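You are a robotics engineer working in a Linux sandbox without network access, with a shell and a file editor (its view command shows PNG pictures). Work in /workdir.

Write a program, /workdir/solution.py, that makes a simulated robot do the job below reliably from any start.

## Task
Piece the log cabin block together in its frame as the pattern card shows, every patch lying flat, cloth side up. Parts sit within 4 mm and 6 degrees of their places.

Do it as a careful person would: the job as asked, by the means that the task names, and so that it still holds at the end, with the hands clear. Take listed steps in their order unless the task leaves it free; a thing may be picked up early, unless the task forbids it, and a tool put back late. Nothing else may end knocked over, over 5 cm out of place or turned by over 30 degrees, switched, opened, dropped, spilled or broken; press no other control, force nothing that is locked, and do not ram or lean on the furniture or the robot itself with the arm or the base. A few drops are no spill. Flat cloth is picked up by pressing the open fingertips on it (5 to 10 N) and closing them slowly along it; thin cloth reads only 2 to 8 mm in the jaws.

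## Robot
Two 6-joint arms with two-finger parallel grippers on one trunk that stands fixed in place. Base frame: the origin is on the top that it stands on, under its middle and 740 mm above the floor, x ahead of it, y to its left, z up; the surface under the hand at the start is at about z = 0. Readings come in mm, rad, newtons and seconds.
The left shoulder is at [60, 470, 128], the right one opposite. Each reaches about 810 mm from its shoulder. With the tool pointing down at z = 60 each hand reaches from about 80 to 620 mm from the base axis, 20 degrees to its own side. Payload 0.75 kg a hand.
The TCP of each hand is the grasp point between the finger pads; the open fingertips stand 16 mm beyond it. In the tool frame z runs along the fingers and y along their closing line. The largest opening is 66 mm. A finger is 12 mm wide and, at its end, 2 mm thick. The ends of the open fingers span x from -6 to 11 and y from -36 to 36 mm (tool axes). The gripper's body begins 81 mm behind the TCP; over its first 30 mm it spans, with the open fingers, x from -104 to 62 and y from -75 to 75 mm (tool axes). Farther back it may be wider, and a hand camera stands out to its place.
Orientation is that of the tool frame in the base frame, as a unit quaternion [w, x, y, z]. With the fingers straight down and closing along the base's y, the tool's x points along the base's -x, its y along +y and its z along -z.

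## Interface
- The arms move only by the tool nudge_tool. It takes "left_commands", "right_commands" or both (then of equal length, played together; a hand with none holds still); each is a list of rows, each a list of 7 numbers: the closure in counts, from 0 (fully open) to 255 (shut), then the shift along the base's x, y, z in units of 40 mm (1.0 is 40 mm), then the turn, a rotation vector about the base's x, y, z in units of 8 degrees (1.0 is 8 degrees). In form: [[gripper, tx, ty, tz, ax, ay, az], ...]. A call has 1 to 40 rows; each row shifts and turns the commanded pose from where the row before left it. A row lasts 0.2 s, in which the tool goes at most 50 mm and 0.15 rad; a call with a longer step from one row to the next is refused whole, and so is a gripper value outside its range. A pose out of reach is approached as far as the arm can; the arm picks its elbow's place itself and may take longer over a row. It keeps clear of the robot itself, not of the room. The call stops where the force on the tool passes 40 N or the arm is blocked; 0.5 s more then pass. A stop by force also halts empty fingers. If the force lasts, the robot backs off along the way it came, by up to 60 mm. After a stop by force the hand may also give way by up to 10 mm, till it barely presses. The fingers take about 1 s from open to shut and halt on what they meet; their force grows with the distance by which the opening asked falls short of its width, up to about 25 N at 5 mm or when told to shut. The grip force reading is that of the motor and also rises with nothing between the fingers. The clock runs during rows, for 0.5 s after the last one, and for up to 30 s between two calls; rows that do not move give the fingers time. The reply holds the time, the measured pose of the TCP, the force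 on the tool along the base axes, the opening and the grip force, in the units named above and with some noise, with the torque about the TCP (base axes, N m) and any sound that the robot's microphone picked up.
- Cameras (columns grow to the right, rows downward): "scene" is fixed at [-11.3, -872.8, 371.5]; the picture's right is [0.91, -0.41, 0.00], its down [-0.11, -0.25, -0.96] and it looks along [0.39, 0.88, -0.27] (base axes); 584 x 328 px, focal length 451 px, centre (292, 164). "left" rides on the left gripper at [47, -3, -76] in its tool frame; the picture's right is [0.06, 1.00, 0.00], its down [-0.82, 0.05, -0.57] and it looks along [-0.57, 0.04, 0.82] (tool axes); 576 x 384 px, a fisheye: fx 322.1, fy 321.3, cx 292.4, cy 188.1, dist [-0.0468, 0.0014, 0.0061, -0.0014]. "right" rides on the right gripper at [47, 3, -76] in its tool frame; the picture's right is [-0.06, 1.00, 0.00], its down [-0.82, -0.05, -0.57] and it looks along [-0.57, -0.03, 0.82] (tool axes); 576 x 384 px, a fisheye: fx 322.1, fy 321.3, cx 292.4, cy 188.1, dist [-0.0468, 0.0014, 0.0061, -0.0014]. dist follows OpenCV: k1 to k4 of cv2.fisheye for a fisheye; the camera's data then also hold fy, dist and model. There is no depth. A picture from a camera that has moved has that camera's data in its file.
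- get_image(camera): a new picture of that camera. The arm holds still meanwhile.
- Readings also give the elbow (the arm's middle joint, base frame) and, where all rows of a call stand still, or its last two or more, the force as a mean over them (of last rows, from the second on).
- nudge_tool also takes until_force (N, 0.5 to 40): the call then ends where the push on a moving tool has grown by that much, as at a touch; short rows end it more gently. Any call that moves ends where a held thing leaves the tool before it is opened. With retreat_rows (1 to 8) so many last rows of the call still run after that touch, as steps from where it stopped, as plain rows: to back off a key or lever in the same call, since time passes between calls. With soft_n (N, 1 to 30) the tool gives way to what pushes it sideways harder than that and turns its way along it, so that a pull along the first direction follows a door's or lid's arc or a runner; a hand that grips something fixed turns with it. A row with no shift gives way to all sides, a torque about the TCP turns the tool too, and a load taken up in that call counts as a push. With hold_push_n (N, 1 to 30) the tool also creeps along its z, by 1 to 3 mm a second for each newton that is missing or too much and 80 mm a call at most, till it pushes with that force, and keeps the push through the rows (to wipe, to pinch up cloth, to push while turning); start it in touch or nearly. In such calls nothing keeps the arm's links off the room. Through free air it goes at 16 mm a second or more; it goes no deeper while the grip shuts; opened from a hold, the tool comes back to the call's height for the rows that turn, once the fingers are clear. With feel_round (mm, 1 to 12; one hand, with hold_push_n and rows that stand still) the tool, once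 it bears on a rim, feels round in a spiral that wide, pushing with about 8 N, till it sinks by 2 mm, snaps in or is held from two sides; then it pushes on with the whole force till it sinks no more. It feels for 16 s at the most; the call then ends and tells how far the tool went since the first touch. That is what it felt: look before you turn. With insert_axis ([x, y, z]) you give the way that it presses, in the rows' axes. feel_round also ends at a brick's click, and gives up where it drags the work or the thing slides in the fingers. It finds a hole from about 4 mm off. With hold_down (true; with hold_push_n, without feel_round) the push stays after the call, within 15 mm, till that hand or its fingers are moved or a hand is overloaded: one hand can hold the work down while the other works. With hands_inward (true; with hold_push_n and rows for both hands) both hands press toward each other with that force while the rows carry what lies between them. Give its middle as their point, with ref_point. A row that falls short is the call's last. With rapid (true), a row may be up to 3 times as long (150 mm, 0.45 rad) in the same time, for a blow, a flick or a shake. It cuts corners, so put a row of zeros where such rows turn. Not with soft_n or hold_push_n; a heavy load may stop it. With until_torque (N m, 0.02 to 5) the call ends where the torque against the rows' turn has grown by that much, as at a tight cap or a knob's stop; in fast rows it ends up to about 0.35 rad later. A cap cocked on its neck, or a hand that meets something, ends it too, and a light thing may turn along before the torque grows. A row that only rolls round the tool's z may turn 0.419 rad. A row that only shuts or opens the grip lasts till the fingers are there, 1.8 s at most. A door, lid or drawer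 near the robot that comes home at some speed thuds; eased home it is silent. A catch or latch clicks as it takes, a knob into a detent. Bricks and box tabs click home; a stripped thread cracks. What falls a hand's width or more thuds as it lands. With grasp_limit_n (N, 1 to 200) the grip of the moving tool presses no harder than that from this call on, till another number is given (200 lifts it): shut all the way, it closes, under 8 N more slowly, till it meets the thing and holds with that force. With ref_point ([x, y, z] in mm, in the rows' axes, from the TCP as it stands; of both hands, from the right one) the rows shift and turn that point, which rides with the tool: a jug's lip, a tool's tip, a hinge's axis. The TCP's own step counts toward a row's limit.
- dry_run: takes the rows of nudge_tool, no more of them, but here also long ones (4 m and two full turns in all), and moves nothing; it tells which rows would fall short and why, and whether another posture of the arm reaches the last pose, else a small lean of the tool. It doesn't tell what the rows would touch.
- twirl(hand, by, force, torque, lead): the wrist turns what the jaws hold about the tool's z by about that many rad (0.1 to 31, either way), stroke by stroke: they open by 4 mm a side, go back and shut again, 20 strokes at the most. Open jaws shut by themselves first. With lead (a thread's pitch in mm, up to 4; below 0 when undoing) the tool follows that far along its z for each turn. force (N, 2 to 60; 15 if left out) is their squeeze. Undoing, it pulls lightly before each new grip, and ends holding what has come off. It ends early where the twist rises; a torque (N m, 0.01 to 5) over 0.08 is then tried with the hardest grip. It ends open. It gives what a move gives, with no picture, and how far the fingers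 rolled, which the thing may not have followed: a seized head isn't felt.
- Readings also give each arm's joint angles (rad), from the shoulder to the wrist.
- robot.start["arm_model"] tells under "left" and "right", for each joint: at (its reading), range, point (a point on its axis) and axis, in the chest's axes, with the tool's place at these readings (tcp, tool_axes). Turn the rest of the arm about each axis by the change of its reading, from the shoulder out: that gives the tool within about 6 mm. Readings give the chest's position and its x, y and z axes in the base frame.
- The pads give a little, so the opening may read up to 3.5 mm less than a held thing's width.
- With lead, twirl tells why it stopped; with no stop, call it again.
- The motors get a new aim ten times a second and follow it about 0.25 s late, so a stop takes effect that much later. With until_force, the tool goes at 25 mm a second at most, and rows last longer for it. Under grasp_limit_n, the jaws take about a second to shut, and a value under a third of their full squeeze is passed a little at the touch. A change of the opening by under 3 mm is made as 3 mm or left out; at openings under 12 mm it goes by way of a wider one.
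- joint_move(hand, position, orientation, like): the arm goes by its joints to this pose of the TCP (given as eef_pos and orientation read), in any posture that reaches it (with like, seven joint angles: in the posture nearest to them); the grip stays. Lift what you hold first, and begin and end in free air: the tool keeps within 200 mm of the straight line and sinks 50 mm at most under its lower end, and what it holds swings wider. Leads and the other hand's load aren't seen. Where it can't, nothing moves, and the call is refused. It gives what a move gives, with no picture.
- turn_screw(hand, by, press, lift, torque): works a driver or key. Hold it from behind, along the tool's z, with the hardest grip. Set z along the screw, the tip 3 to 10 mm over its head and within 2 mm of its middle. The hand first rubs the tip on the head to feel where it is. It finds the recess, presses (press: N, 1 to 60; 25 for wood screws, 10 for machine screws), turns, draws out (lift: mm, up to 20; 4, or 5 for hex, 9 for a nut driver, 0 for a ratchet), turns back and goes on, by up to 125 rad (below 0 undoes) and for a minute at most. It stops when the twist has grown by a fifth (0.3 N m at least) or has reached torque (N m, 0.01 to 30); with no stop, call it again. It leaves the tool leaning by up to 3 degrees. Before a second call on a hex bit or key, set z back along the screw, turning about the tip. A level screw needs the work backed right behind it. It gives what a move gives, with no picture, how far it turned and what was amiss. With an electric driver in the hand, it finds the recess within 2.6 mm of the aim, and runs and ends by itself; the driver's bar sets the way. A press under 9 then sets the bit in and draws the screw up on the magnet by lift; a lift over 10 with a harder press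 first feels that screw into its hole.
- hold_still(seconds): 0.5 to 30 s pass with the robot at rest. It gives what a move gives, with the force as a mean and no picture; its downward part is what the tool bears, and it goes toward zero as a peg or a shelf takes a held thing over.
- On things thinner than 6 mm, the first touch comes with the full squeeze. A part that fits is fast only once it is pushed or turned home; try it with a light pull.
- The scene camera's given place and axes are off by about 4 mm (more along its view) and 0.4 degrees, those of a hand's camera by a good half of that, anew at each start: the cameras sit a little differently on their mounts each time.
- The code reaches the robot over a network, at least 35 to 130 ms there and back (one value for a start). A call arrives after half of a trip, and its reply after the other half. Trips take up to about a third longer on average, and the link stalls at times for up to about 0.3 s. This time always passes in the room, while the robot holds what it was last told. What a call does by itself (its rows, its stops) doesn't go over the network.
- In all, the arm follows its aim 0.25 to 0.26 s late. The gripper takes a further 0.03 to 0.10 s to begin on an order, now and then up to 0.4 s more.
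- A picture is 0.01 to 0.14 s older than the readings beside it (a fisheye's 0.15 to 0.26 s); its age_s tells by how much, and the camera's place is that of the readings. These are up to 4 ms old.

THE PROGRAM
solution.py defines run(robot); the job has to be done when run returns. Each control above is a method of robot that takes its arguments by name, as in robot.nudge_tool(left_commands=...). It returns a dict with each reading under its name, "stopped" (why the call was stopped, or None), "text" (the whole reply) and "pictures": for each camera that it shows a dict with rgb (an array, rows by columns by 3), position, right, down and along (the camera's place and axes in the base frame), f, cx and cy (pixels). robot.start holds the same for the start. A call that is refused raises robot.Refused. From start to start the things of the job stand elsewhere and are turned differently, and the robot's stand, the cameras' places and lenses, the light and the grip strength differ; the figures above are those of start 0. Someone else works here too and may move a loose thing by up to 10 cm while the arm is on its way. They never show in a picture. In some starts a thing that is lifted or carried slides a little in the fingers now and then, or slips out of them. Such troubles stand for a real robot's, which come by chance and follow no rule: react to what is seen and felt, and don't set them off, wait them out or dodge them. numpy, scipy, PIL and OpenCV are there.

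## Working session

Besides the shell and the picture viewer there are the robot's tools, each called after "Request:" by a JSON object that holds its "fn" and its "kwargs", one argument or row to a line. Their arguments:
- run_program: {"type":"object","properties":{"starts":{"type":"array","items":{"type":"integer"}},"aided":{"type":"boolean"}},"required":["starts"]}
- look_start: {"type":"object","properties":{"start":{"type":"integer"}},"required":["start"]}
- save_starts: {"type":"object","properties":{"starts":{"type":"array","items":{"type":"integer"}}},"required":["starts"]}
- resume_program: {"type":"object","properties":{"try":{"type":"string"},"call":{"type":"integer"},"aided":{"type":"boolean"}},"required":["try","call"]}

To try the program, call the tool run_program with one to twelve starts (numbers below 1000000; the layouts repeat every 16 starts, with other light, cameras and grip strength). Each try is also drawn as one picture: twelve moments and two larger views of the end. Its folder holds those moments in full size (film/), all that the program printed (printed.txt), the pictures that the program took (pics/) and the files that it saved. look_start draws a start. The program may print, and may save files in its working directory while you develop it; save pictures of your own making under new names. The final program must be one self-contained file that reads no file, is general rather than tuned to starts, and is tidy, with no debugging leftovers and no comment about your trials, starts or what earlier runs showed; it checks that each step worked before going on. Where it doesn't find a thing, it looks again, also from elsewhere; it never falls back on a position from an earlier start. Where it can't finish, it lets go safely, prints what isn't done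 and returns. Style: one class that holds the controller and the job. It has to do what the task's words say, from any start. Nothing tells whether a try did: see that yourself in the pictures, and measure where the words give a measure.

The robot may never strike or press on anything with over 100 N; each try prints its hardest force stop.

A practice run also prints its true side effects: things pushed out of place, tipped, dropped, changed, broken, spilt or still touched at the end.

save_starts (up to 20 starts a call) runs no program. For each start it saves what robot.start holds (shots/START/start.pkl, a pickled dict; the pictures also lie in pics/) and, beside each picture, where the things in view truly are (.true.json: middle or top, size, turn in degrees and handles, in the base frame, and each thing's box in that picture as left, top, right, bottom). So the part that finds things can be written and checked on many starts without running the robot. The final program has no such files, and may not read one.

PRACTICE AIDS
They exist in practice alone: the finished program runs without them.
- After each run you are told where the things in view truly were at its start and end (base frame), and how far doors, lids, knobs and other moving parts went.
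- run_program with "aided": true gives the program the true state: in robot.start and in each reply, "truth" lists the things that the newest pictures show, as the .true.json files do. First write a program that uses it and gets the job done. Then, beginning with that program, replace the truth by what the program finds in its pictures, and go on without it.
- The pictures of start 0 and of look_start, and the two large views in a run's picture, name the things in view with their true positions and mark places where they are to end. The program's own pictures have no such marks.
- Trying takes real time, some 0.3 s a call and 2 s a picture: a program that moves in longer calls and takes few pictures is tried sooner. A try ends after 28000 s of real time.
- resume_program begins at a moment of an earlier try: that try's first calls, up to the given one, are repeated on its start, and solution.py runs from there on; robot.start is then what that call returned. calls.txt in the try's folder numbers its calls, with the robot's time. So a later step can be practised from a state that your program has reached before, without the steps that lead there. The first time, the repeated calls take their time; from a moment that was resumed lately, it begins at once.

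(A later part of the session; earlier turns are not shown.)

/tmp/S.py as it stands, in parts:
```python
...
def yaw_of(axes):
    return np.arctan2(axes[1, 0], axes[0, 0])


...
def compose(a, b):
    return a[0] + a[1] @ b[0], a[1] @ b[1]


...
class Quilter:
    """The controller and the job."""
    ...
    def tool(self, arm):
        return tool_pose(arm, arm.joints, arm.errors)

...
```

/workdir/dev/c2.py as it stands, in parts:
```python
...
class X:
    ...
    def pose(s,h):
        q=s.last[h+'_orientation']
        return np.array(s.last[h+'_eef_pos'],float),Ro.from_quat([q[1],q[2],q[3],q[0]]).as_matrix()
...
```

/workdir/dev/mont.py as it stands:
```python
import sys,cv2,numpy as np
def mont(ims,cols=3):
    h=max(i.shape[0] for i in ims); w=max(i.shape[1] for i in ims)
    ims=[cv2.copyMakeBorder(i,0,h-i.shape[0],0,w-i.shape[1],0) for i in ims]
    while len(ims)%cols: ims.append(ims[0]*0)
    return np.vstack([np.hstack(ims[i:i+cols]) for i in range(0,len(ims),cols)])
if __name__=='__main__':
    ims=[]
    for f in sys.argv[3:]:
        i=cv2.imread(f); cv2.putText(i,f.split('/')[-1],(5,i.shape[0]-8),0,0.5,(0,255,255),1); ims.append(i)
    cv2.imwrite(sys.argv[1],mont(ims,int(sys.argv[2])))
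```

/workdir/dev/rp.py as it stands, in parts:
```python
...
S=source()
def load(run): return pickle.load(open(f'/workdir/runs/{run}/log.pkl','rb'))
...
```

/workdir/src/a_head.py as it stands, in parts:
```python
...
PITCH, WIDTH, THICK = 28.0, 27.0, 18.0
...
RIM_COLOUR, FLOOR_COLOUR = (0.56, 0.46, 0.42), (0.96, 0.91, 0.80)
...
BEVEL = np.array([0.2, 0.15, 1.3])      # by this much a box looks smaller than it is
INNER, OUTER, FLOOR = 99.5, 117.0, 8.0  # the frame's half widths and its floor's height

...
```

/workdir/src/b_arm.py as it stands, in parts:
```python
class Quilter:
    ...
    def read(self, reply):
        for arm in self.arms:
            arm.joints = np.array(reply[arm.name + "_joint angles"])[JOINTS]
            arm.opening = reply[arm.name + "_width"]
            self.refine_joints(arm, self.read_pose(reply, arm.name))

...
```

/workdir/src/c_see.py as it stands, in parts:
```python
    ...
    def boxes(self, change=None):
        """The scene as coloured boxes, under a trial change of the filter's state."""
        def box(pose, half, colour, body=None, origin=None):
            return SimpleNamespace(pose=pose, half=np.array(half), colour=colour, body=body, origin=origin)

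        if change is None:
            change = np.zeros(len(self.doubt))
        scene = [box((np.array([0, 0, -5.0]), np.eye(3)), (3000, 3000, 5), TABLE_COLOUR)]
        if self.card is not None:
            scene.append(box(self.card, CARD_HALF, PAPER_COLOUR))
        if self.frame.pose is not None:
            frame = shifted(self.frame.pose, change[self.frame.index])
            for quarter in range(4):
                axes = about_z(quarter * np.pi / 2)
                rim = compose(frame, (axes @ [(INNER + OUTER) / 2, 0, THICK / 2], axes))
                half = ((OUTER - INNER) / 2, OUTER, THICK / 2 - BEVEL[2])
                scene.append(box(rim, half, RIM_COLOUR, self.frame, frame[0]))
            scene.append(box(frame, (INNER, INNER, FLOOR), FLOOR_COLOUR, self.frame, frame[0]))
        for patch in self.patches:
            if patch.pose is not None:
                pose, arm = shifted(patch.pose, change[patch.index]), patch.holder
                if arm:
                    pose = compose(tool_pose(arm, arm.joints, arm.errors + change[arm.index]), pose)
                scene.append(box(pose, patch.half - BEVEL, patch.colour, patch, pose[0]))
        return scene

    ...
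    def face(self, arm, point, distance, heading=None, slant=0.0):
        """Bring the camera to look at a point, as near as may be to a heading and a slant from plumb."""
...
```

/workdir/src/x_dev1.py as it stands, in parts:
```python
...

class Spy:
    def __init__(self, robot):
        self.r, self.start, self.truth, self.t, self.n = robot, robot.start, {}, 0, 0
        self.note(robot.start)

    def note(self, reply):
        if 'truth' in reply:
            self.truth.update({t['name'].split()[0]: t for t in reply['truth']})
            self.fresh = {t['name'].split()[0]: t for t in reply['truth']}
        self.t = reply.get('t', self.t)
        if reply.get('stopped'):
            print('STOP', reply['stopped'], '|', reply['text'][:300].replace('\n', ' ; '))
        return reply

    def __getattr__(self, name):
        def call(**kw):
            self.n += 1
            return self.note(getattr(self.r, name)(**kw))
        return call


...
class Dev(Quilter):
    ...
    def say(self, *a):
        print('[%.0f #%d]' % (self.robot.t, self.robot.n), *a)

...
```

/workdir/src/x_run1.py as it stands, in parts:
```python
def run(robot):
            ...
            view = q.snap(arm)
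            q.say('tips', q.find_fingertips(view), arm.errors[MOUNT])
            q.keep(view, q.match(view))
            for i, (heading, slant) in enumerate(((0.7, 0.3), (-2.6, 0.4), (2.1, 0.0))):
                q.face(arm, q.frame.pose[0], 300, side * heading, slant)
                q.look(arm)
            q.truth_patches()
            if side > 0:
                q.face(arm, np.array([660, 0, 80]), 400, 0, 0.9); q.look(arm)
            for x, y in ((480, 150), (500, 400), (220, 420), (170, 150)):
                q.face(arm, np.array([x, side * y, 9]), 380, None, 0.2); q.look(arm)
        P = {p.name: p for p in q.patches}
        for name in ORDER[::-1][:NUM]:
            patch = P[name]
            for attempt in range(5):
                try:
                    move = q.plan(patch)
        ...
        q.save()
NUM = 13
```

View /workdir/pics/a.png

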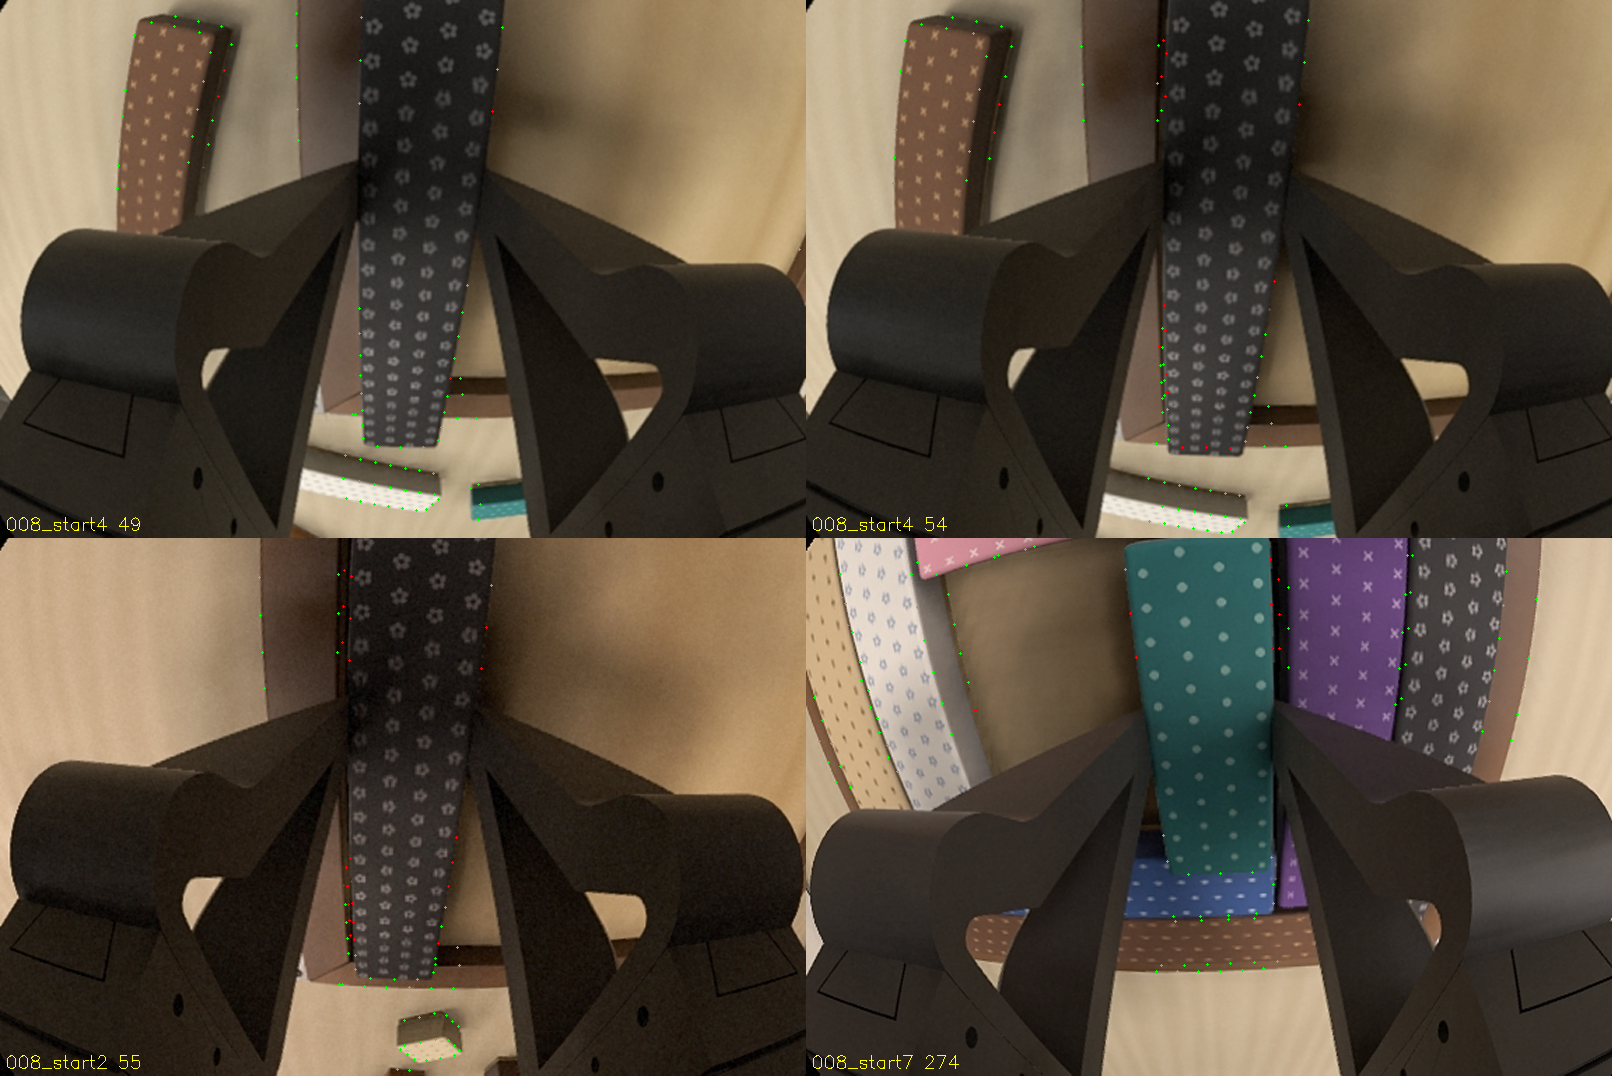

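```bash
cd /workdir/dev; cat > t15.py <<'E'
from rp import *
for run in sys.argv[1:]:
    L=load(run); print(run, L[-1]['truth']['block']['centre'])
    for e in L:
        if 'after' not in e: continue
        q=S.Quilter.__new__(S.Quilter); q.__dict__.update(copy.deepcopy(e['state']))
        arm=[a for a in q.arms if a.name==e['arm']][0]; arm.errors=e['after']['errors']
        for b in [q.frame,*q.patches]: b.pose=e['after']['poses'][b.name]
        p=arm.load
        if p:
            T=q.tool(arm); pose=S.compose(T,p.pose); t=e['truth'][p.name]
            d=pose[0]-t['centre']; df=q.frame.pose[0]-e['truth']['block']['centre']
            ax=pose[1][:,0]*np.sign(pose[1][:,0]@T[1][:,0]); ay=np.cross([0,0,1],ax)
            print(e['n'],arm.name[0],p.name[:4],'along %.1f across %.1f z %.1f'%(d@ax,d@ay,d[2]),'| frame along %.1f across %.1f'%(df@ax,df@ay),'yaw %.1f'%np.degrees(S.yaw_of(q.frame.pose[1])),'| held',p.pose[0].round(1),'tilt',t['tilt'],t['foot_top_z'],'tz %.1f'%pose[0][2])
E
python3 t15.py 008_start2 008_start4 008_start5 008_start7
```

```text
008_start2 [360.0, 5.0, 9.0]
47 l blac along -0.3 across 0.5 z 0.3 | frame along -0.1 across 0.2 yaw -0.1 | held [ 5.6  0.2 16. ] tilt 0 [52.0, 71.0] tz 62.3
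50 l blac along -0.2 across 0.4 z 1.1 | frame along -0.1 across 0.2 yaw -0.1 | held [ 5.7  0.2 16.1] tilt 0 [30.0, 49.0] tz 40.1
55 l blac along 1.2 across 0.7 z 0.1 | frame along -0.1 across 0.2 yaw -0.1 | held [ 6.4  0.2 16.1] tilt 0 [8.0, 27.0] tz 18.1
008_start4 [360.0, 5.0, 9.0]
47 l blac along 0.6 across -0.6 z 1.1 | frame along 0.1 across -0.0 yaw -0.0 | held [ 2.   0.1 16.3] tilt 0 [55.0, 73.0] tz 65.1
49 l blac along 0.9 across 0.0 z 0.7 | frame along 0.1 across -0.0 yaw -0.0 | held [ 2.1  0.1 16.5] tilt 0 [28.0, 46.0] tz 37.7
54 l blac along 2.6 across 0.2 z 0.2 | frame along 0.2 across -0.0 yaw -0.0 | held [ 3.6  0.1 16.4] tilt 2 [8.0, 34.0] tz 21.2
008_start5 [310.0, 5.0, 9.0]
47 l blac along -0.9 across 0.1 z 0.0 | frame along -0.2 across 0.3 yaw -0.0 | held [ 4.6  0.1 15.6] tilt 0 [53.0, 72.0] tz 63.0
49 l blac along -0.4 across -0.3 z -0.0 | frame along -0.2 across 0.3 yaw -0.0 | held [ 4.5  0.1 15.8] tilt 0 [29.0, 47.0] tz 38.0
53 l blac along -0.7 across 0.9 z 0.6 | frame along -0.1 across 0.3 yaw -0.0 | held [ 3.6  0.1 15.6] tilt 0 [9.0, 28.0] tz 18.6
008_start7 [360.0, 5.0, 9.0]
49 l blac along -0.6 across -0.7 z 1.1 | frame along -0.3 across -0.4 yaw -0.0 | held [ 4.1  0.2 17.4] tilt 0 [54.0, 73.0] tz 64.1
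51 l blac along -0.7 across -0.4 z 0.6 | frame along -0.3 across -0.4 yaw -0.0 | held [ 4.3  0.2 17.5] tilt 0 [30.0, 48.0] tz 39.6
57 l blac along -0.4 across 0.0 z 0.5 | frame along -0.4 across -0.4 yaw -0.1 | held [ 4.6  0.2 17.3] tilt 0 [8.0, 26.0] tz 17.5
77 r brow along -0.5 across -0.5 z 0.9 | frame along 0.3 across 0.2 yaw -0.0 | held [ 4.5  0.  16.4] tilt 1 [45.0, 64.0] tz 54.9
79 r brow along 0.1 across -0.4 z 0.9 | frame along 0.3 across 0.2 yaw -0.0 | held [ 4.7  0.  16.3] tilt 0 [21.0, 39.0] tz 30.9
81 r brow along -0.2 across -0.6 z 0.3 | frame along 0.3 across 0.2 yaw -0.0 | held [ 4.8  0.  16.2] tilt 0 [0.0, 19.0] tz 10.3
96 l brow along -0.7 across 0.8 z 1.4 | frame along -0.2 across 0.2 yaw -0.1 | held [ 4.3  0.2 15.4] tilt 0 [53.0, 72.0] tz 63.4
98 l brow along -1.0 across 0.1 z 1.0 | frame along -0.2 across 0.2 yaw -0.1 | held [ 4.3  0.2 15.4] tilt 0 [27.0, 46.0] tz 38.0
100 l brow along -0.7 across 0.2 z 1.4 | frame along -0.2 across 0.2 yaw -0.1 | held [ 4.   0.2 15.4] tilt 0 [8.0, 27.0] tz 18.4
123 l beig along 0.9 across 0.6 z 0.0 | frame along 0.3 across -0.1 yaw -0.0 | held [ 2.5  0.2 17.7] tilt 1 [53.0, 71.0] tz 62.0
127 l beig along 1.4 across 1.1 z -0.2 | frame along 0.2 across -0.1 yaw -0.0 | held [ 2.8  0.2 17.7] tilt 0 [29.0, 47.0] tz 37.8
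129 l beig along 1.9 across 0.9 z -0.3 | frame along 0.2 across -0.1 yaw -0.0 | held [ 2.9  0.2 17.7] tilt 0 [8.0, 26.0] tz 16.7
148 r oran along 1.1 across 0.9 z 0.9 | frame along -0.0 across 0.4 yaw -0.1 | held [ 4.6 -0.1 16.5] tilt 1 [53.0, 72.0] tz 62.9
150 r oran along 1.4 across 1.4 z -0.1 | frame along -0.0 across 0.4 yaw -0.1 | held [ 4.8 -0.1 16.5] tilt 1 [28.0, 47.0] tz 37.9
158 r oran along 1.3 across 0.7 z 1.0 | frame along 0.0 across 0.5 yaw -0.1 | held [ 5.1 -0.1 16.5] tilt 1 [8.0, 27.0] tz 18.0
175 l purp along -0.9 across 0.4 z 0.8 | frame along -0.4 across 0.1 yaw -0.1 | held [ 4.2  0.  16.9] tilt 1 [55.0, 74.0] tz 64.8
177 l purp along -0.8 across -0.3 z 1.7 | frame along -0.4 across 0.1 yaw -0.1 | held [ 4.4  0.1 16.7] tilt 1 [30.0, 49.0] tz 40.7
181 l purp along 0.2 across -0.2 z 1.6 | frame along -0.4 across 0.2 yaw -0.1 | held [ 4.4  0.1 16.7] tilt 0 [16.0, 35.0] tz 26.6
198 l blue along 0.5 across -0.2 z -0.1 | frame along -0.1 across -0.4 yaw -0.1 | held [ 3.   0.2 17.2] tilt 0 [54.0, 73.0] tz 63.9
200 l blue along 0.4 across -0.8 z 0.5 | frame along -0.2 across -0.4 yaw -0.1 | held [ 2.9  0.2 17.2] tilt 0 [29.0, 47.0] tz 38.5
202 l blue along 0.8 across -0.6 z 0.3 | frame along -0.1 across -0.5 yaw -0.1 | held [ 3.1  0.2 17.1] tilt 1 [15.0, 35.0] tz 25.3
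221 r whit along -1.6 across -0.4 z -0.5 | frame along -0.4 across 0.1 yaw -0.1 | held [ 2.4 -0.2 17.7] tilt 0 [52.0, 70.0] tz 60.5
223 r whit along -1.6 across -0.4 z 0.1 | frame along -0.4 across 0.1 yaw -0.1 | held [ 2.1 -0.1 17.7] tilt 1 [29.0, 48.0] tz 38.1
226 r whit along -1.0 across -0.3 z -0.1 | frame along -0.4 across 0.1 yaw -0.1 | held [ 2.6 -0.  17.5] tilt 0 [16.0, 34.0] tz 24.9
243 l pink along 0.9 across -0.9 z -0.1 | frame along -0.0 across -0.3 yaw -0.1 | held [ 2.9  0.2 15.7] tilt 0 [54.0, 72.0] tz 62.9
245 l pink along 0.4 across -0.3 z -0.2 | frame along 0.0 across -0.3 yaw -0.1 | held [ 2.9  0.3 15.7] tilt 0 [29.0, 48.0] tz 38.8
253 l pink along 0.8 across -0.4 z -0.0 | frame along -0.0 across -0.3 yaw -0.1 | held [ 2.9  0.3 15.6] tilt 1 [17.0, 36.0] tz 27.0
270 r teal along 1.1 across -0.1 z 1.3 | frame along 0.4 across -0.0 yaw -0.1 | held [ 4.7  0.2 16.5] tilt 0 [53.0, 72.0] tz 63.3
272 r teal along 1.6 across 0.1 z 1.5 | frame along 0.4 across 0.0 yaw -0.1 | held [ 5.   0.2 16.4] tilt 0 [29.0, 48.0] tz 39.5
274 r teal along 0.9 across 0.9 z 1.3 | frame along 0.3 across 0.0 yaw -0.1 | held [ 4.7  0.1 16.6] tilt 0 [17.0, 36.0] tz 27.3
```

```bash
cd /workdir/src; sed -i 's/^NUM = 13/NUM = 0/' x_run1.py; sed -i 's/^INNER, OUTER, FLOOR = 99.5, 117.0, 8.0 /INNER, OUTER, FLOOR = 99.0, 117.0, 8.0 /' a_head.py; python3 - <<'E'
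s=open('c_see.py').read()
s=s.replace("half = ((OUTER - INNER) / 2, OUTER, THICK / 2 - BEVEL[2])","half = np.array([(OUTER - INNER) / 2, OUTER, THICK / 2]) - BEVEL")
s=s.replace("box(frame, (INNER, INNER, FLOOR), FLOOR_COLOUR","box(frame, (INNER + 0.3, INNER + 0.3, FLOOR), FLOOR_COLOUR")
open('c_see.py','w').write(s)
E
cat a_head.py b_arm.py c_see.py e_job.py x_dev1.py x_run1.py > ../solution.py; cd ../dev; python3 - <<'E'
from rp import *
L=load('008_start5'); ims=[]
for e in L[:17]:
    im=e['picture']['rgb'][...,::-1].copy(); cv2.putText(im,str(e['n']),(5,376),0,0.7,(0,255,255),2); ims.append(cv2.resize(im,None,fx=0.7,fy=0.7,interpolation=cv2.INTER_AREA))
cv2.imwrite('/workdir/pics/a.png',mont([ims[i] for i in (0,4,5,6,7,8,9,13,14,15,16,10)],4))
E
```

```text
(no output)
```

View /workdir/pics/a.png

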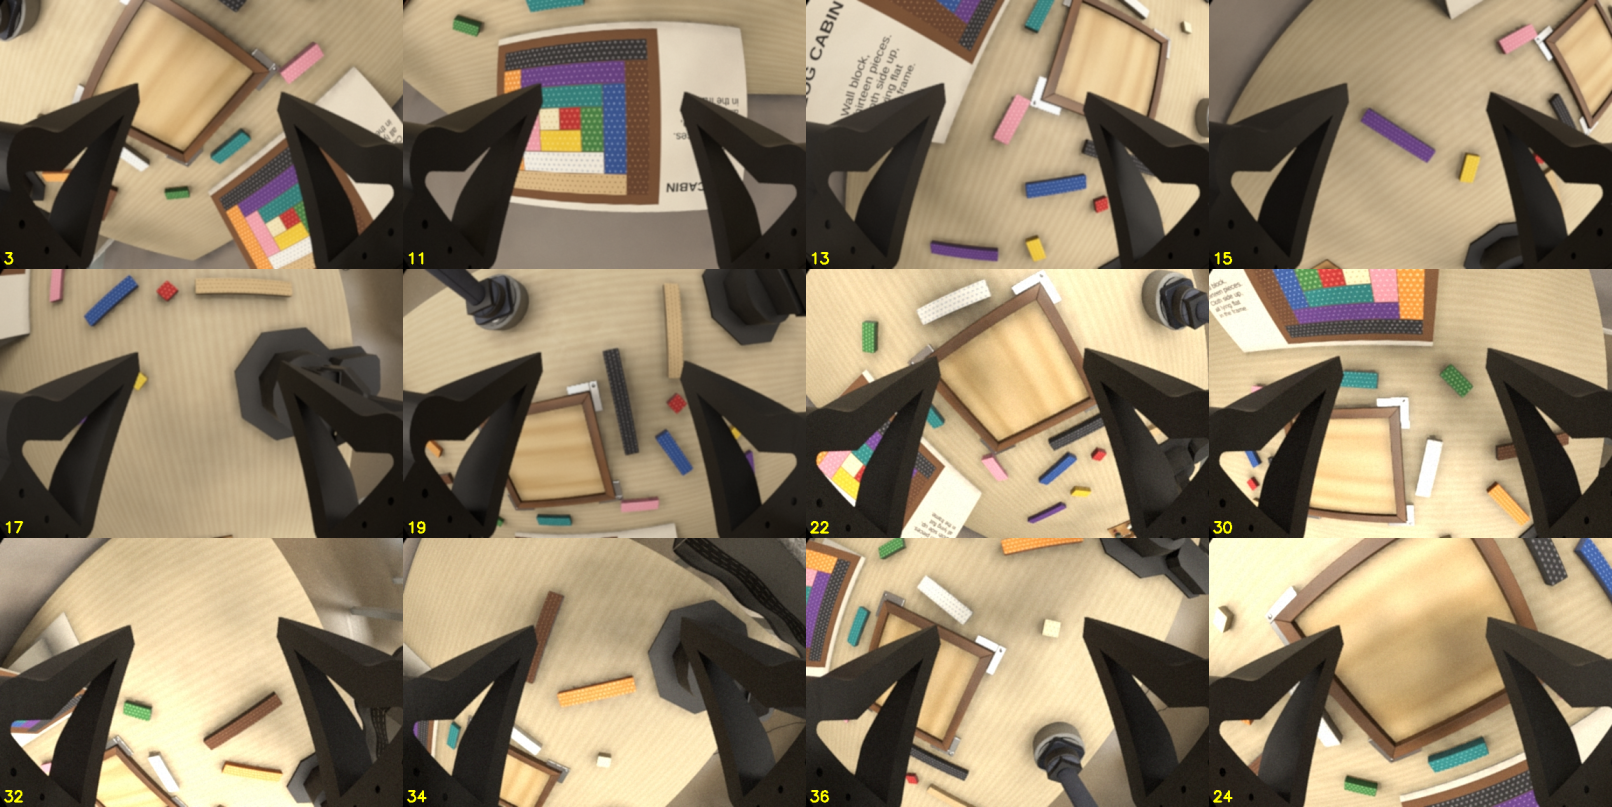

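```bash
cd /workdir/src; python3 - <<'E'
s=open('x_dev1.py').read()
s=s.replace("print('[%.0f #%d]' % (self.robot.t, self.robot.n), *a)","print('[%.0f #%d]' % (self.robot.t, self.robot.n), *a, file=LOG, flush=True)")
s=s.replace("reply['text'][:300].replace('\\n', ' ; '))","reply['text'][:300].replace('\\n', ' ; '), file=LOG)")
s=s.replace("class Spy:","LOG = open('say.txt', 'w')\n\n\nclass Spy:")
open('x_dev1.py','w').write(s)
s=open('x_run1.py').read()
s=s.replace("q.face(arm, np.array([660, 0, 80]), 400, 0, 0.9)","q.face(arm, np.array([660, -70, 100]), 430, 0, 0.9)")
open('x_run1.py','w').write(s)
E
cat a_head.py b_arm.py c_see.py e_job.py x_dev1.py x_run1.py > ../solution.py; cd ../dev; timeout 500 python3 fake.py 0 0 | tail -5 | cut -c1-200; tail -2 say.txt | cut -c1-150
```

```text
[72 #35]   travel r [ 190. -177.  299.] err [ 0.1  1.7 -0.1] [1. 3. 1.] fr [0.82 0.45 0.85 0.95 0.96 0.94]
[72 #36] look r dcam [ 0.1 -0.  -0.4] [ 0. -0. -1.] bla:0.9/nan bro:nan/nan cre:0.9/0.9 fra:0.9/0.9 ora:0.9/0.9 red:0.9/0.9 whi:0.9/0.9 yel:nan/nan 
```

Request:
{"fn": "run_program", "kwargs": {
  "starts": [17,19,22,24,25,26,27,28,29,30,31],
  "aided": true
}}

```text
start 17: the program ran to its end; ended at 78 s after 36 calls; force stops 0; side effects: none; picture: runs/009_start17/film.png
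truly, at the start (base frame, mm): red patch square middle [397.0, 136.0, 9.0], turned -163.0 degrees; cream patch square middle [248.0, -490.0, 9.0], turned 178.0 degrees; yellow patch strip middle [477.0, 89.0, 9.0], turned -42.0 degrees; green patch strip middle [329.0, -507.0, 9.0], turned -2.0 degrees; teal patch strip middle [449.0, -271.0, 9.0], turned 76.0 degrees; pink patch strip middle [384.0, 367.0, 9.0], turned 5.0 degrees; white patch strip middle [298.0, -247.0, 9.0], turned -3.0 degrees; blue patch strip middle [240.0, 196.0, 9.0], turned 133.0 degrees; purple patch strip middle [213.0, 335.0, 9.0], turned -29.0 degrees; orange patch strip middle [511.0, -489.0, 9.0], turned -105.0 degrees; beige patch strip middle [430.0, 248.0, 9.0], turned -14.0 degrees; brown patch strip middle [276.0, -348.0, 9.0], turned -14.0 degrees; black patch strip middle [261.0, 63.0, 9.0], turned -3.0 degrees; block frame middle [360.0, -95.0, 9.0], turned -90.0 degrees; pattern card middle [675.0, -101.0, 133.0], turned -94.0 degrees
truly, at the end (base frame, mm): red patch square middle [397.0, 136.0, 9.0], turned -163.0 degrees; cream patch square middle [248.0, -490.0, 9.0], turned 178.0 degrees; yellow patch strip middle [477.0, 89.0, 9.0], turned -42.0 degrees; green patch strip middle [329.0, -507.0, 9.0], turned -2.0 degrees; teal patch strip middle [449.0, -271.0, 9.0], turned 76.0 degrees; pink patch strip middle [384.0, 367.0, 9.0], turned 5.0 degrees; white patch strip middle [298.0, -247.0, 9.0], turned -3.0 degrees; blue patch strip middle [240.0, 196.0, 9.0], turned 133.0 degrees; purple patch strip middle [213.0, 335.0, 9.0], turned -29.0 degrees; orange patch strip middle [511.0, -489.0, 9.0], turned -105.0 degrees; beige patch strip middle [430.0, 248.0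, 9.0], turned -14.0 degrees; brown patch strip middle [276.0, -348.0, 9.0], turned -14.0 degrees; black patch strip middle [261.0, 63.0, 9.0], turned -3.0 degrees; block frame middle [360.0, -95.0, 9.0], turned -90.0 degrees; peg board middle [335.0, 830.0, 12.0], turned -90.0 degrees

start 19: the program ran to its end; ended at 84 s after 36 calls; force stops 0; side effects: none; picture: runs/009_start19/film.png
truly, at the start (base frame, mm): red patch square middle [494.0, 200.0, 9.0], turned 127.0 degrees; cream patch square middle [520.0, -125.0, 9.0], turned -100.0 degrees; yellow patch strip middle [474.0, 410.0, 9.0], turned -58.0 degrees; green patch strip middle [616.0, -313.0, 9.0], turned -59.0 degrees; teal patch strip middle [516.0, -241.0, 9.0], turned 92.0 degrees; pink patch strip middle [158.0, 53.0, 9.0], turned 84.0 degrees; white patch strip middle [114.0, -55.0, 9.0], turned -164.0 degrees; blue patch strip middle [150.0, 286.0, 9.0], turned 99.0 degrees; purple patch strip middle [313.0, 432.0, 9.0], turned -93.0 degrees; orange patch strip middle [334.0, -378.0, 9.0], turned 177.0 degrees; beige patch strip middle [438.0, 281.0, 9.0], turned 12.0 degrees; brown patch strip middle [396.0, -254.0, 9.0], turned -66.0 degrees; black patch strip middle [338.0, 191.0, 9.0], turned 2.0 degrees; block frame middle [360.0, 5.0, 9.0], turned -90.0 degrees; pattern card middle [655.0, -23.0, 133.0], turned -92.0 degrees
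truly, at the end (base frame, mm): red patch square middle [494.0, 200.0, 9.0], turned 127.0 degrees; cream patch square middle [520.0, -125.0, 9.0], turned -100.0 degrees; yellow patch strip middle [474.0, 410.0, 9.0], turned -58.0 degrees; green patch strip middle [616.0, -313.0, 9.0], turned -59.0 degrees; teal patch strip middle [516.0, -241.0, 9.0], turned 92.0 degrees; pink patch strip middle [158.0, 53.0, 9.0], turned 84.0 degrees; white patch strip middle [114.0, -55.0, 9.0], turned -164.0 degrees; blue patch strip middle [150.0, 286.0, 9.0], turned 99.0 degrees; purple patch strip middle [313.0, 432.0, 9.0], turned -93.0 degrees; orange patch strip middle [334.0, -378.0, 9.0], turned 177.0 degrees; beige patch strip middle [438.0, 281.0, 9.0], turned 12.0 degrees; brown patch strip middle [396.0, -254.0, 9.0], turned -66.0 degrees; black patch strip middle [338.0, 191.0, 9.0], turned 2.0 degrees; block frame middle [360.0, 5.0, 9.0], turned -90.0 degrees

start 22: the program ran to its end; ended at 78 s after 36 calls; force stops 0; side effects: none; picture: runs/009_start22/film.png
truly, at the start (base frame, mm): red patch square middle [203.0, 210.0, 9.0], turned 79.0 degrees; cream patch square middle [223.0, -501.0, 9.0], turned 148.0 degrees; yellow patch strip middle [551.0, 283.0, 9.0], turned -79.0 degrees; green patch strip middle [558.0, -345.0, 9.0], turned -168.0 degrees; teal patch strip middle [384.0, -400.0, 9.0], turned 124.0 degrees; pink patch strip middle [318.0, 358.0, 9.0], turned 62.0 degrees; white patch strip middle [237.0, -381.0, 9.0], turned 172.0 degrees; blue patch strip middle [151.0, 296.0, 9.0], turned 130.0 degrees; purple patch strip middle [455.0, 371.0, 9.0], turned 17.0 degrees; orange patch strip middle [309.0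, -260.0, 9.0], turned -3.0 degrees; beige patch strip middle [354.0, 196.0, 9.0], turned -177.0 degrees; brown patch strip middle [407.0, -311.0, 9.0], turned 2.0 degrees; black patch strip middle [231.0, 93.0, 9.0], turned -23.0 degrees; block frame middle [360.0, -95.0, 9.0], turned -90.0 degrees; pattern card middle [637.0, -49.0, 133.0], turned -102.0 degrees
truly, at the end (base frame, mm): red patch square middle [203.0, 210.0, 9.0], turned 79.0 degrees; cream patch square middle [223.0, -501.0, 9.0], turned 148.0 degrees; yellow patch strip middle [551.0, 283.0, 9.0], turned -79.0 degrees; green patch strip middle [558.0, -345.0, 9.0], turned -168.0 degrees; teal patch strip middle [384.0, -400.0, 9.0], turned 124.0 degrees; pink patch strip middle [318.0, 358.0, 9.0], turned 62.0 degrees; white patch strip middle [237.0, -381.0, 9.0], turned 172.0 degrees; blue patch strip middle [151.0, 296.0, 9.0], turned 130.0 degrees; purple patch strip middle [455.0, 371.0, 9.0], turned 17.0 degrees; orange patch strip middle [309.0, -260.0, 9.0], turned -3.0 degrees; beige patch strip middle [354.0, 196.0, 9.0], turned -177.0 degrees; brown patch strip middle [407.0, -311.0, 9.0], turned 2.0 degrees; black patch strip middle [231.0, 93.0, 9.0], turned -23.0 degrees; block frame middle [360.0, -95.0, 9.0], turned -90.0 degrees; peg board middle [335.0, 830.0, 12.0], turned -90.0 degrees

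start 24: the program ran to its end; ended at 78 s after 36 calls; force stops 0; side effects: none; picture: runs/009_start24/film.png
truly, at the start (base frame, mm): red patch square middle [429.0, 341.0, 9.0], turned 21.0 degrees; cream patch square middle [461.0, -146.0, 9.0], turned 59.0 degrees; yellow patch strip middle [403.0, 493.0, 9.0], turned 2.0 degrees; green patch strip middle [437.0, -363.0, 9.0], turned -139.0 degrees; teal patch strip middle [517.0, -146.0, 9.0], turned -89.0 degrees; pink patch strip middle [334.0, 406.0, 9.0], turned 131.0 degrees; white patch strip middle [339.0, -301.0, 9.0], turned -1.0 degrees; blue patch strip middle [190.0, 232.0, 9.0], turned -92.0 degrees; purple patch strip middle [550.0, 401.0, 9.0], turned 57.0 degrees; orange patch strip middle [365.0, -224.0, 9.0], turned -166.0 degrees; beige patch strip middle [357.0, 271.0, 9.0], turned 0.0 degrees; brown patch strip middle [137.0, -301.0, 9.0], turned 159.0 degrees; black patch strip middle [343.0, 199.0, 9.0], turned 10.0 degrees; block frame middle [360.0, 5.0, 9.0], turned -90.0 degrees; pattern card middle [666.0, 47.0, 133.0], turned -85.0 degrees
truly, at the end (base frame, mm): red patch square middle [429.0, 341.0, 9.0], turned 21.0 degrees; cream patch square middle [461.0, -146.0, 9.0], turned 59.0 degrees; yellow patch strip middle [403.0, 493.0, 9.0], turned 2.0 degrees; green patch strip middle [437.0, -363.0, 9.0], turned -139.0 degrees; teal patch strip middle [517.0, -146.0, 9.0], turned -89.0 degrees; pink patch strip middle [334.0, 406.0, 9.0], turned 131.0 degrees; white patch strip middle [339.0, -301.0, 9.0], turned -1.0 degrees; blue patch strip middle [190.0, 232.0, 9.0], turned -92.0 degrees; purple patch strip middle [550.0, 401.0,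 9.0], turned 57.0 degrees; orange patch strip middle [365.0, -224.0, 9.0], turned -166.0 degrees; beige patch strip middle [357.0, 271.0, 9.0], turned 0.0 degrees; brown patch strip middle [137.0, -301.0, 9.0], turned 159.0 degrees; black patch strip middle [343.0, 199.0, 9.0], turned 10.0 degrees; block frame middle [360.0, 5.0, 9.0], turned -90.0 degrees

start 25: the program ran to its end; ended at 81 s after 36 calls; force stops 0; side effects: none; picture: runs/009_start25/film.png
truly, at the start (base frame, mm): red patch square middle [322.0, 357.0, 9.0], turned 72.0 degrees; cream patch square middle [589.0, -236.0, 9.0], turned 124.0 degrees; yellow patch strip middle [495.0, 223.0, 9.0], turned -15.0 degrees; green patch strip middle [92.0, -128.0, 9.0], turned 165.0 degrees; teal patch strip middle [111.0, -281.0, 9.0], turned -112.0 degrees; pink patch strip middle [460.0, 455.0, 9.0], turned -172.0 degrees; white patch strip middle [168.0, -112.0, 9.0], turned -83.0 degrees; blue patch strip middle [286.0, 237.0, 9.0], turned 8.0 degrees; purple patch strip middle [211.0, 362.0, 9.0], turned 4.0 degrees; orange patch strip middle [441.0, -392.0, 9.0], turned -44.0 degrees; beige patch strip middle [395.0, 298.0, 9.0], turned -3.0 degrees; brown patch strip middle [416.0, -174.0, 9.0], turned 160.0 degrees; black patch strip middle [386.0, 159.0, 9.0], turned -2.0 degrees; block frame middle [360.0, 5.0, 9.0], turned -90.0 degrees; pattern card middle [671.0, 86.0, 133.0], turned -95.0 degrees
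truly, at the end (base frame, mm): red patch square middle [322.0, 357.0, 9.0], turned 72.0 degrees; cream patch square middle [589.0, -236.0, 9.0], turned 124.0 degrees; yellow patch strip middle [495.0, 223.0, 9.0], turned -15.0 degrees; green patch strip middle [92.0, -128.0, 9.0], turned 165.0 degrees; teal patch strip middle [111.0, -281.0, 9.0], turned -112.0 degrees; pink patch strip middle [460.0, 455.0, 9.0], turned -172.0 degrees; white patch strip middle [168.0, -112.0, 9.0], turned -83.0 degrees; blue patch strip middle [286.0, 237.0, 9.0], turned 8.0 degrees; purple patch strip middle [211.0, 362.0, 9.0], turned 4.0 degrees; orange patch strip middle [441.0, -392.0, 9.0], turned -44.0 degrees; beige patch strip middle [395.0, 298.0, 9.0], turned -3.0 degrees; brown patch strip middle [416.0, -174.0, 9.0], turned 160.0 degrees; black patch strip middle [386.0, 159.0, 9.0], turned -2.0 degrees; block frame middle [360.0, 5.0, 9.0], turned -90.0 degrees

start 26: the program ran to its end; ended at 92 s after 36 calls; force stops 0; side effects: none; picture: runs/009_start26/film.png
truly, at the start (base frame, mm): red patch square middle [136.0, 260.0, 9.0], turned -38.0 degrees; cream patch square middle [396.0, -290.0, 9.0], turned 103.0 degrees; yellow patch strip middle [248.0, 275.0, 9.0], turned 155.0 degrees; green patch strip middle [325.0, -409.0, 9.0], turned -14.0 degrees; teal patch strip middle [462.0, -322.0, 9.0], turned 81.0 degrees; pink patch strip middle [334.0, 494.0, 9.0], turned -166.0 degrees; white patch strip middle [330.0, -190.0, 9.0], turned -4.0 degrees; blue patch strip middle [412.0, 202.0, 9.0], turned 46.0 degrees; purple patch strip middle [217.0, 400.0, 9.0], turned -40.0 degrees; orange patch strip middle [230.0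, -306.0, 9.0], turned 0.0 degrees; beige patch strip middle [383.0, 328.0, 9.0], turned 175.0 degrees; brown patch strip middle [253.0, -245.0, 9.0], turned 0.0 degrees; black patch strip middle [199.0, 188.0, 9.0], turned 177.0 degrees; block frame middle [310.0, 5.0, 9.0], turned -90.0 degrees; pattern card middle [621.0, -24.0, 133.0], turned -85.0 degrees
truly, at the end (base frame, mm): red patch square middle [136.0, 260.0, 9.0], turned -38.0 degrees; cream patch square middle [396.0, -290.0, 9.0], turned 103.0 degrees; yellow patch strip middle [248.0, 275.0, 9.0], turned 155.0 degrees; green patch strip middle [325.0, -409.0, 9.0], turned -14.0 degrees; teal patch strip middle [462.0, -322.0, 9.0], turned 81.0 degrees; pink patch strip middle [334.0, 494.0, 9.0], turned -166.0 degrees; white patch strip middle [330.0, -190.0, 9.0], turned -4.0 degrees; blue patch strip middle [412.0, 202.0, 9.0], turned 46.0 degrees; purple patch strip middle [217.0, 400.0, 9.0], turned -40.0 degrees; orange patch strip middle [230.0, -306.0, 9.0], turned 0.0 degrees; beige patch strip middle [383.0, 328.0, 9.0], turned 175.0 degrees; brown patch strip middle [253.0, -245.0, 9.0], turned 0.0 degrees; black patch strip middle [199.0, 188.0, 9.0], turned 177.0 degrees; block frame middle [310.0, 5.0, 9.0], turned -90.0 degrees

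start 27: the program ran to its end; ended at 82 s after 36 calls; force stops 0; side effects: none; picture: runs/009_start27/film.png
truly, at the start (base frame, mm): red patch square middle [438.0, 290.0, 9.0], turned -129.0 degrees; cream patch square middle [208.0, -292.0, 9.0], turned 173.0 degrees; yellow patch strip middle [486.0, 203.0, 9.0], turned 82.0 degrees; green patch strip middle [313.0, -413.0, 9.0], turned -22.0 degrees; teal patch strip middle [412.0, -224.0, 9.0], turned 27.0 degrees; pink patch strip middle [516.0, 356.0, 9.0], turned -18.0 degrees; white patch strip middle [264.0, -244.0, 9.0], turned 5.0 degrees; blue patch strip middle [155.0, 291.0, 9.0], turned -173.0 degrees; purple patch strip middle [224.0, 436.0, 9.0], turned 43.0 degrees; orange patch strip middle [512.0, -409.0, 9.0], turned -102.0 degrees; beige patch strip middle [199.0, 206.0, 9.0], turned 170.0 degrees; brown patch strip middle [435.0, -356.0, 9.0], turned -98.0 degrees; black patch strip middle [359.0, 137.0, 9.0], turned 4.0 degrees; block frame middle [360.0, -45.0, 9.0], turned -90.0 degrees; pattern card middle [655.0, 58.0, 133.0], turned -88.0 degrees
truly, at the end (base frame, mm): red patch square middle [438.0, 290.0, 9.0], turned -129.0 degrees; cream patch square middle [208.0, -292.0, 9.0], turned 173.0 degrees; yellow patch strip middle [486.0, 203.0, 9.0], turned 82.0 degrees; green patch strip middle [313.0, -413.0, 9.0], turned -22.0 degrees; teal patch strip middle [412.0, -224.0, 9.0], turned 27.0 degrees; pink patch strip middle [516.0, 356.0, 9.0], turned -18.0 degrees; white patch strip middle [264.0, -244.0, 9.0], turned 5.0 degrees; blue patch strip middle [155.0, 291.0, 9.0], turned -173.0 degrees; purple patch strip middle [224.0,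 436.0, 9.0], turned 43.0 degrees; orange patch strip middle [512.0, -409.0, 9.0], turned -102.0 degrees; beige patch strip middle [199.0, 206.0, 9.0], turned 170.0 degrees; brown patch strip middle [435.0, -356.0, 9.0], turned -98.0 degrees; black patch strip middle [359.0, 137.0, 9.0], turned 4.0 degrees; block frame middle [360.0, -45.0, 9.0], turned -90.0 degrees

start 28: the program ran to its end; ended at 79 s after 36 calls; force stops 0; side effects: none; picture: runs/009_start28/film.png
truly, at the start (base frame, mm): red patch square middle [431.0, 232.0, 9.0], turned -166.0 degrees; cream patch square middle [413.0, -336.0, 9.0], turned 140.0 degrees; yellow patch strip middle [242.0, 431.0, 9.0], turned 153.0 degrees; green patch strip middle [291.0, -296.0, 9.0], turned -147.0 degrees; teal patch strip middle [487.0, -238.0, 9.0], turned 26.0 degrees; pink patch strip middle [198.0, 270.0, 9.0], turned -114.0 degrees; white patch strip middle [210.0, -342.0, 9.0], turned -72.0 degrees; blue patch strip middle [348.0, 324.0, 9.0], turned -84.0 degrees; purple patch strip middle [391.0, 430.0, 9.0], turned -13.0 degrees; orange patch strip middle [341.0, -165.0, 9.0], turned -166.0 degrees; beige patch strip middle [614.0, 402.0, 9.0], turned -60.0 degrees; brown patch strip middle [282.0, -236.0, 9.0], turned -3.0 degrees; black patch strip middle [328.0, 162.0, 9.0], turned -6.0 degrees; block frame middle [360.0, 5.0, 9.0], turned -90.0 degrees; pattern card middle [634.0, 59.0, 133.0], turned -97.0 degrees
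truly, at the end (base frame, mm): red patch square middle [431.0, 232.0, 9.0], turned -166.0 degrees; cream patch square middle [413.0, -336.0, 9.0], turned 140.0 degrees; yellow patch strip middle [242.0, 431.0, 9.0], turned 153.0 degrees; green patch strip middle [291.0, -296.0, 9.0], turned -147.0 degrees; teal patch strip middle [487.0, -238.0, 9.0], turned 26.0 degrees; pink patch strip middle [198.0, 270.0, 9.0], turned -114.0 degrees; white patch strip middle [210.0, -342.0, 9.0], turned -72.0 degrees; blue patch strip middle [348.0, 324.0, 9.0], turned -84.0 degrees; purple patch strip middle [391.0, 430.0, 9.0], turned -13.0 degrees; orange patch strip middle [341.0, -165.0, 9.0], turned -166.0 degrees; beige patch strip middle [614.0, 402.0, 9.0], turned -60.0 degrees; brown patch strip middle [282.0, -236.0, 9.0], turned -3.0 degrees; black patch strip middle [328.0, 162.0, 9.0], turned -6.0 degrees; block frame middle [360.0, 5.0, 9.0], turned -90.0 degrees

start 29: the program ran to its end; ended at 79 s after 36 calls; force stops 0; side effects: none; picture: runs/009_start29/film.png
truly, at the start (base frame, mm): red patch square middle [494.0, 415.0, 9.0], turned 77.0 degrees; cream patch square middle [478.0, -344.0, 9.0], turned -155.0 degrees; yellow patch strip middle [635.0, 363.0, 9.0], turned -143.0 degrees; green patch strip middle [589.0, -212.0, 9.0], turned -90.0 degrees; teal patch strip middle [484.0, -221.0, 9.0], turned 16.0 degrees; pink patch strip middle [339.0, 426.0, 9.0], turned -17.0 degrees; white patch strip middle [426.0, -144.0, 9.0], turned 177.0 degrees; blue patch strip middle [225.0, 471.0, 9.0], turned -106.0 degrees; purple patch strip middle [436.0, 292.0, 9.0], turned 44.0 degrees; orange patch strip middle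 [284.0, -323.0, 9.0], turned -29.0 degrees; beige patch strip middle [262.0, 309.0, 9.0], turned -145.0 degrees; brown patch strip middle [155.0, -150.0, 9.0], turned 177.0 degrees; black patch strip middle [240.0, 172.0, 9.0], turned 172.0 degrees; block frame middle [360.0, 5.0, 9.0], turned -90.0 degrees; pattern card middle [612.0, 80.0, 133.0], turned -89.0 degrees
truly, at the end (base frame, mm): red patch square middle [494.0, 415.0, 9.0], turned 77.0 degrees; cream patch square middle [478.0, -344.0, 9.0], turned -155.0 degrees; yellow patch strip middle [635.0, 363.0, 9.0], turned -143.0 degrees; green patch strip middle [589.0, -212.0, 9.0], turned -90.0 degrees; teal patch strip middle [484.0, -221.0, 9.0], turned 16.0 degrees; pink patch strip middle [339.0, 426.0, 9.0], turned -17.0 degrees; white patch strip middle [426.0, -144.0, 9.0], turned 177.0 degrees; blue patch strip middle [225.0, 471.0, 9.0], turned -106.0 degrees; purple patch strip middle [436.0, 292.0, 9.0], turned 44.0 degrees; orange patch strip middle [284.0, -323.0, 9.0], turned -29.0 degrees; beige patch strip middle [262.0, 309.0, 9.0], turned -145.0 degrees; brown patch strip middle [155.0, -150.0, 9.0], turned 177.0 degrees; black patch strip middle [240.0, 172.0, 9.0], turned 172.0 degrees; block frame middle [360.0, 5.0, 9.0], turned -90.0 degrees

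start 30: the program ran to its end; ended at 81 s after 36 calls; force stops 0; side effects: none; picture: runs/009_start30/film.png
truly, at the start (base frame, mm): red patch square middle [319.0, 252.0, 9.0], turned 90.0 degrees; cream patch square middle [414.0, -275.0, 9.0], turned -62.0 degrees; yellow patch strip middle [405.0, 419.0, 9.0], turned -98.0 degrees; green patch strip middle [418.0, -195.0, 9.0], turned 60.0 degrees; teal patch strip middle [247.0, -408.0, 9.0], turned -165.0 degrees; pink patch strip middle [465.0, 179.0, 9.0], turned -156.0 degrees; white patch strip middle [189.0, 22.0, 9.0], turned -70.0 degrees; blue patch strip middle [277.0, 451.0, 9.0], turned -155.0 degrees; purple patch strip middle [481.0, 317.0, 9.0], turned -173.0 degrees; orange patch strip middle [518.0, -411.0, 9.0], turned 177.0 degrees; beige patch strip middle [196.0, 293.0, 9.0], turned -45.0 degrees; brown patch strip middle [146.0, -148.0, 9.0], turned -30.0 degrees; black patch strip middle [229.0, 173.0, 9.0], turned -2.0 degrees; block frame middle [360.0, 5.0, 9.0], turned -90.0 degrees; pattern card middle [663.0, 18.0, 133.0], turned -89.0 degrees
truly, at the end (base frame, mm): red patch square middle [319.0, 252.0, 9.0], turned 90.0 degrees; cream patch square middle [414.0, -275.0, 9.0], turned -62.0 degrees; yellow patch strip middle [405.0, 419.0, 9.0], turned -98.0 degrees; green patch strip middle [418.0, -195.0, 9.0], turned 60.0 degrees; teal patch strip middle [247.0, -408.0, 9.0], turned -165.0 degrees; pink patch strip middle [465.0, 179.0, 9.0], turned -156.0 degrees; white patch strip middle [189.0, 22.0, 9.0], turned -70.0 degrees; blue patch strip middle [277.0, 451.0, 9.0], turned -155.0 degrees; purple patch strip middle [481.0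, 317.0, 9.0], turned -173.0 degrees; orange patch strip middle [518.0, -411.0, 9.0], turned 177.0 degrees; beige patch strip middle [196.0, 293.0, 9.0], turned -45.0 degrees; brown patch strip middle [146.0, -148.0, 9.0], turned -30.0 degrees; black patch strip middle [229.0, 173.0, 9.0], turned -2.0 degrees; block frame middle [360.0, 5.0, 9.0], turned -90.0 degrees

start 31: the program ran to its end; ended at 81 s after 36 calls; force stops 0; side effects: none; picture: runs/009_start31/film.png
truly, at the start (base frame, mm): red patch square middle [447.0, 376.0, 9.0], turned -75.0 degrees; cream patch square middle [534.0, -354.0, 9.0], turned -141.0 degrees; yellow patch strip middle [534.0, 251.0, 9.0], turned -63.0 degrees; green patch strip middle [475.0, -355.0, 9.0], turned 65.0 degrees; teal patch strip middle [209.0, -366.0, 9.0], turned -86.0 degrees; pink patch strip middle [544.0, 373.0, 9.0], turned 165.0 degrees; white patch strip middle [243.0, -162.0, 9.0], turned -17.0 degrees; blue patch strip middle [158.0, 30.0, 9.0], turned -78.0 degrees; purple patch strip middle [190.0, 420.0, 9.0], turned 76.0 degrees; orange patch strip middle [380.0, -339.0, 9.0], turned 82.0 degrees; beige patch strip middle [325.0, 284.0, 9.0], turned 26.0 degrees; brown patch strip middle [314.0, -227.0, 9.0], turned -2.0 degrees; black patch strip middle [261.0, 187.0, 9.0], turned -175.0 degrees; block frame middle [360.0, 5.0, 9.0], turned -90.0 degrees; pattern card middle [686.0, 10.0, 133.0], turned -92.0 degrees
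truly, at the end (base frame, mm): red patch square middle [447.0, 376.0, 9.0], turned -75.0 degrees; cream patch square middle [534.0, -354.0, 9.0], turned -141.0 degrees; yellow patch strip middle [534.0, 251.0, 9.0], turned -63.0 degrees; green patch strip middle [475.0, -355.0, 9.0], turned 65.0 degrees; teal patch strip middle [209.0, -366.0, 9.0], turned -86.0 degrees; pink patch strip middle [544.0, 373.0, 9.0], turned 165.0 degrees; white patch strip middle [243.0, -162.0, 9.0], turned -17.0 degrees; blue patch strip middle [158.0, 30.0, 9.0], turned -78.0 degrees; purple patch strip middle [190.0, 420.0, 9.0], turned 76.0 degrees; orange patch strip middle [380.0, -339.0, 9.0], turned 82.0 degrees; beige patch strip middle [325.0, 284.0, 9.0], turned 26.0 degrees; brown patch strip middle [314.0, -227.0, 9.0], turned -2.0 degrees; black patch strip middle [261.0, 187.0, 9.0], turned -175.0 degrees; block frame middle [360.0, 5.0, 9.0], turned -90.0 degrees
```

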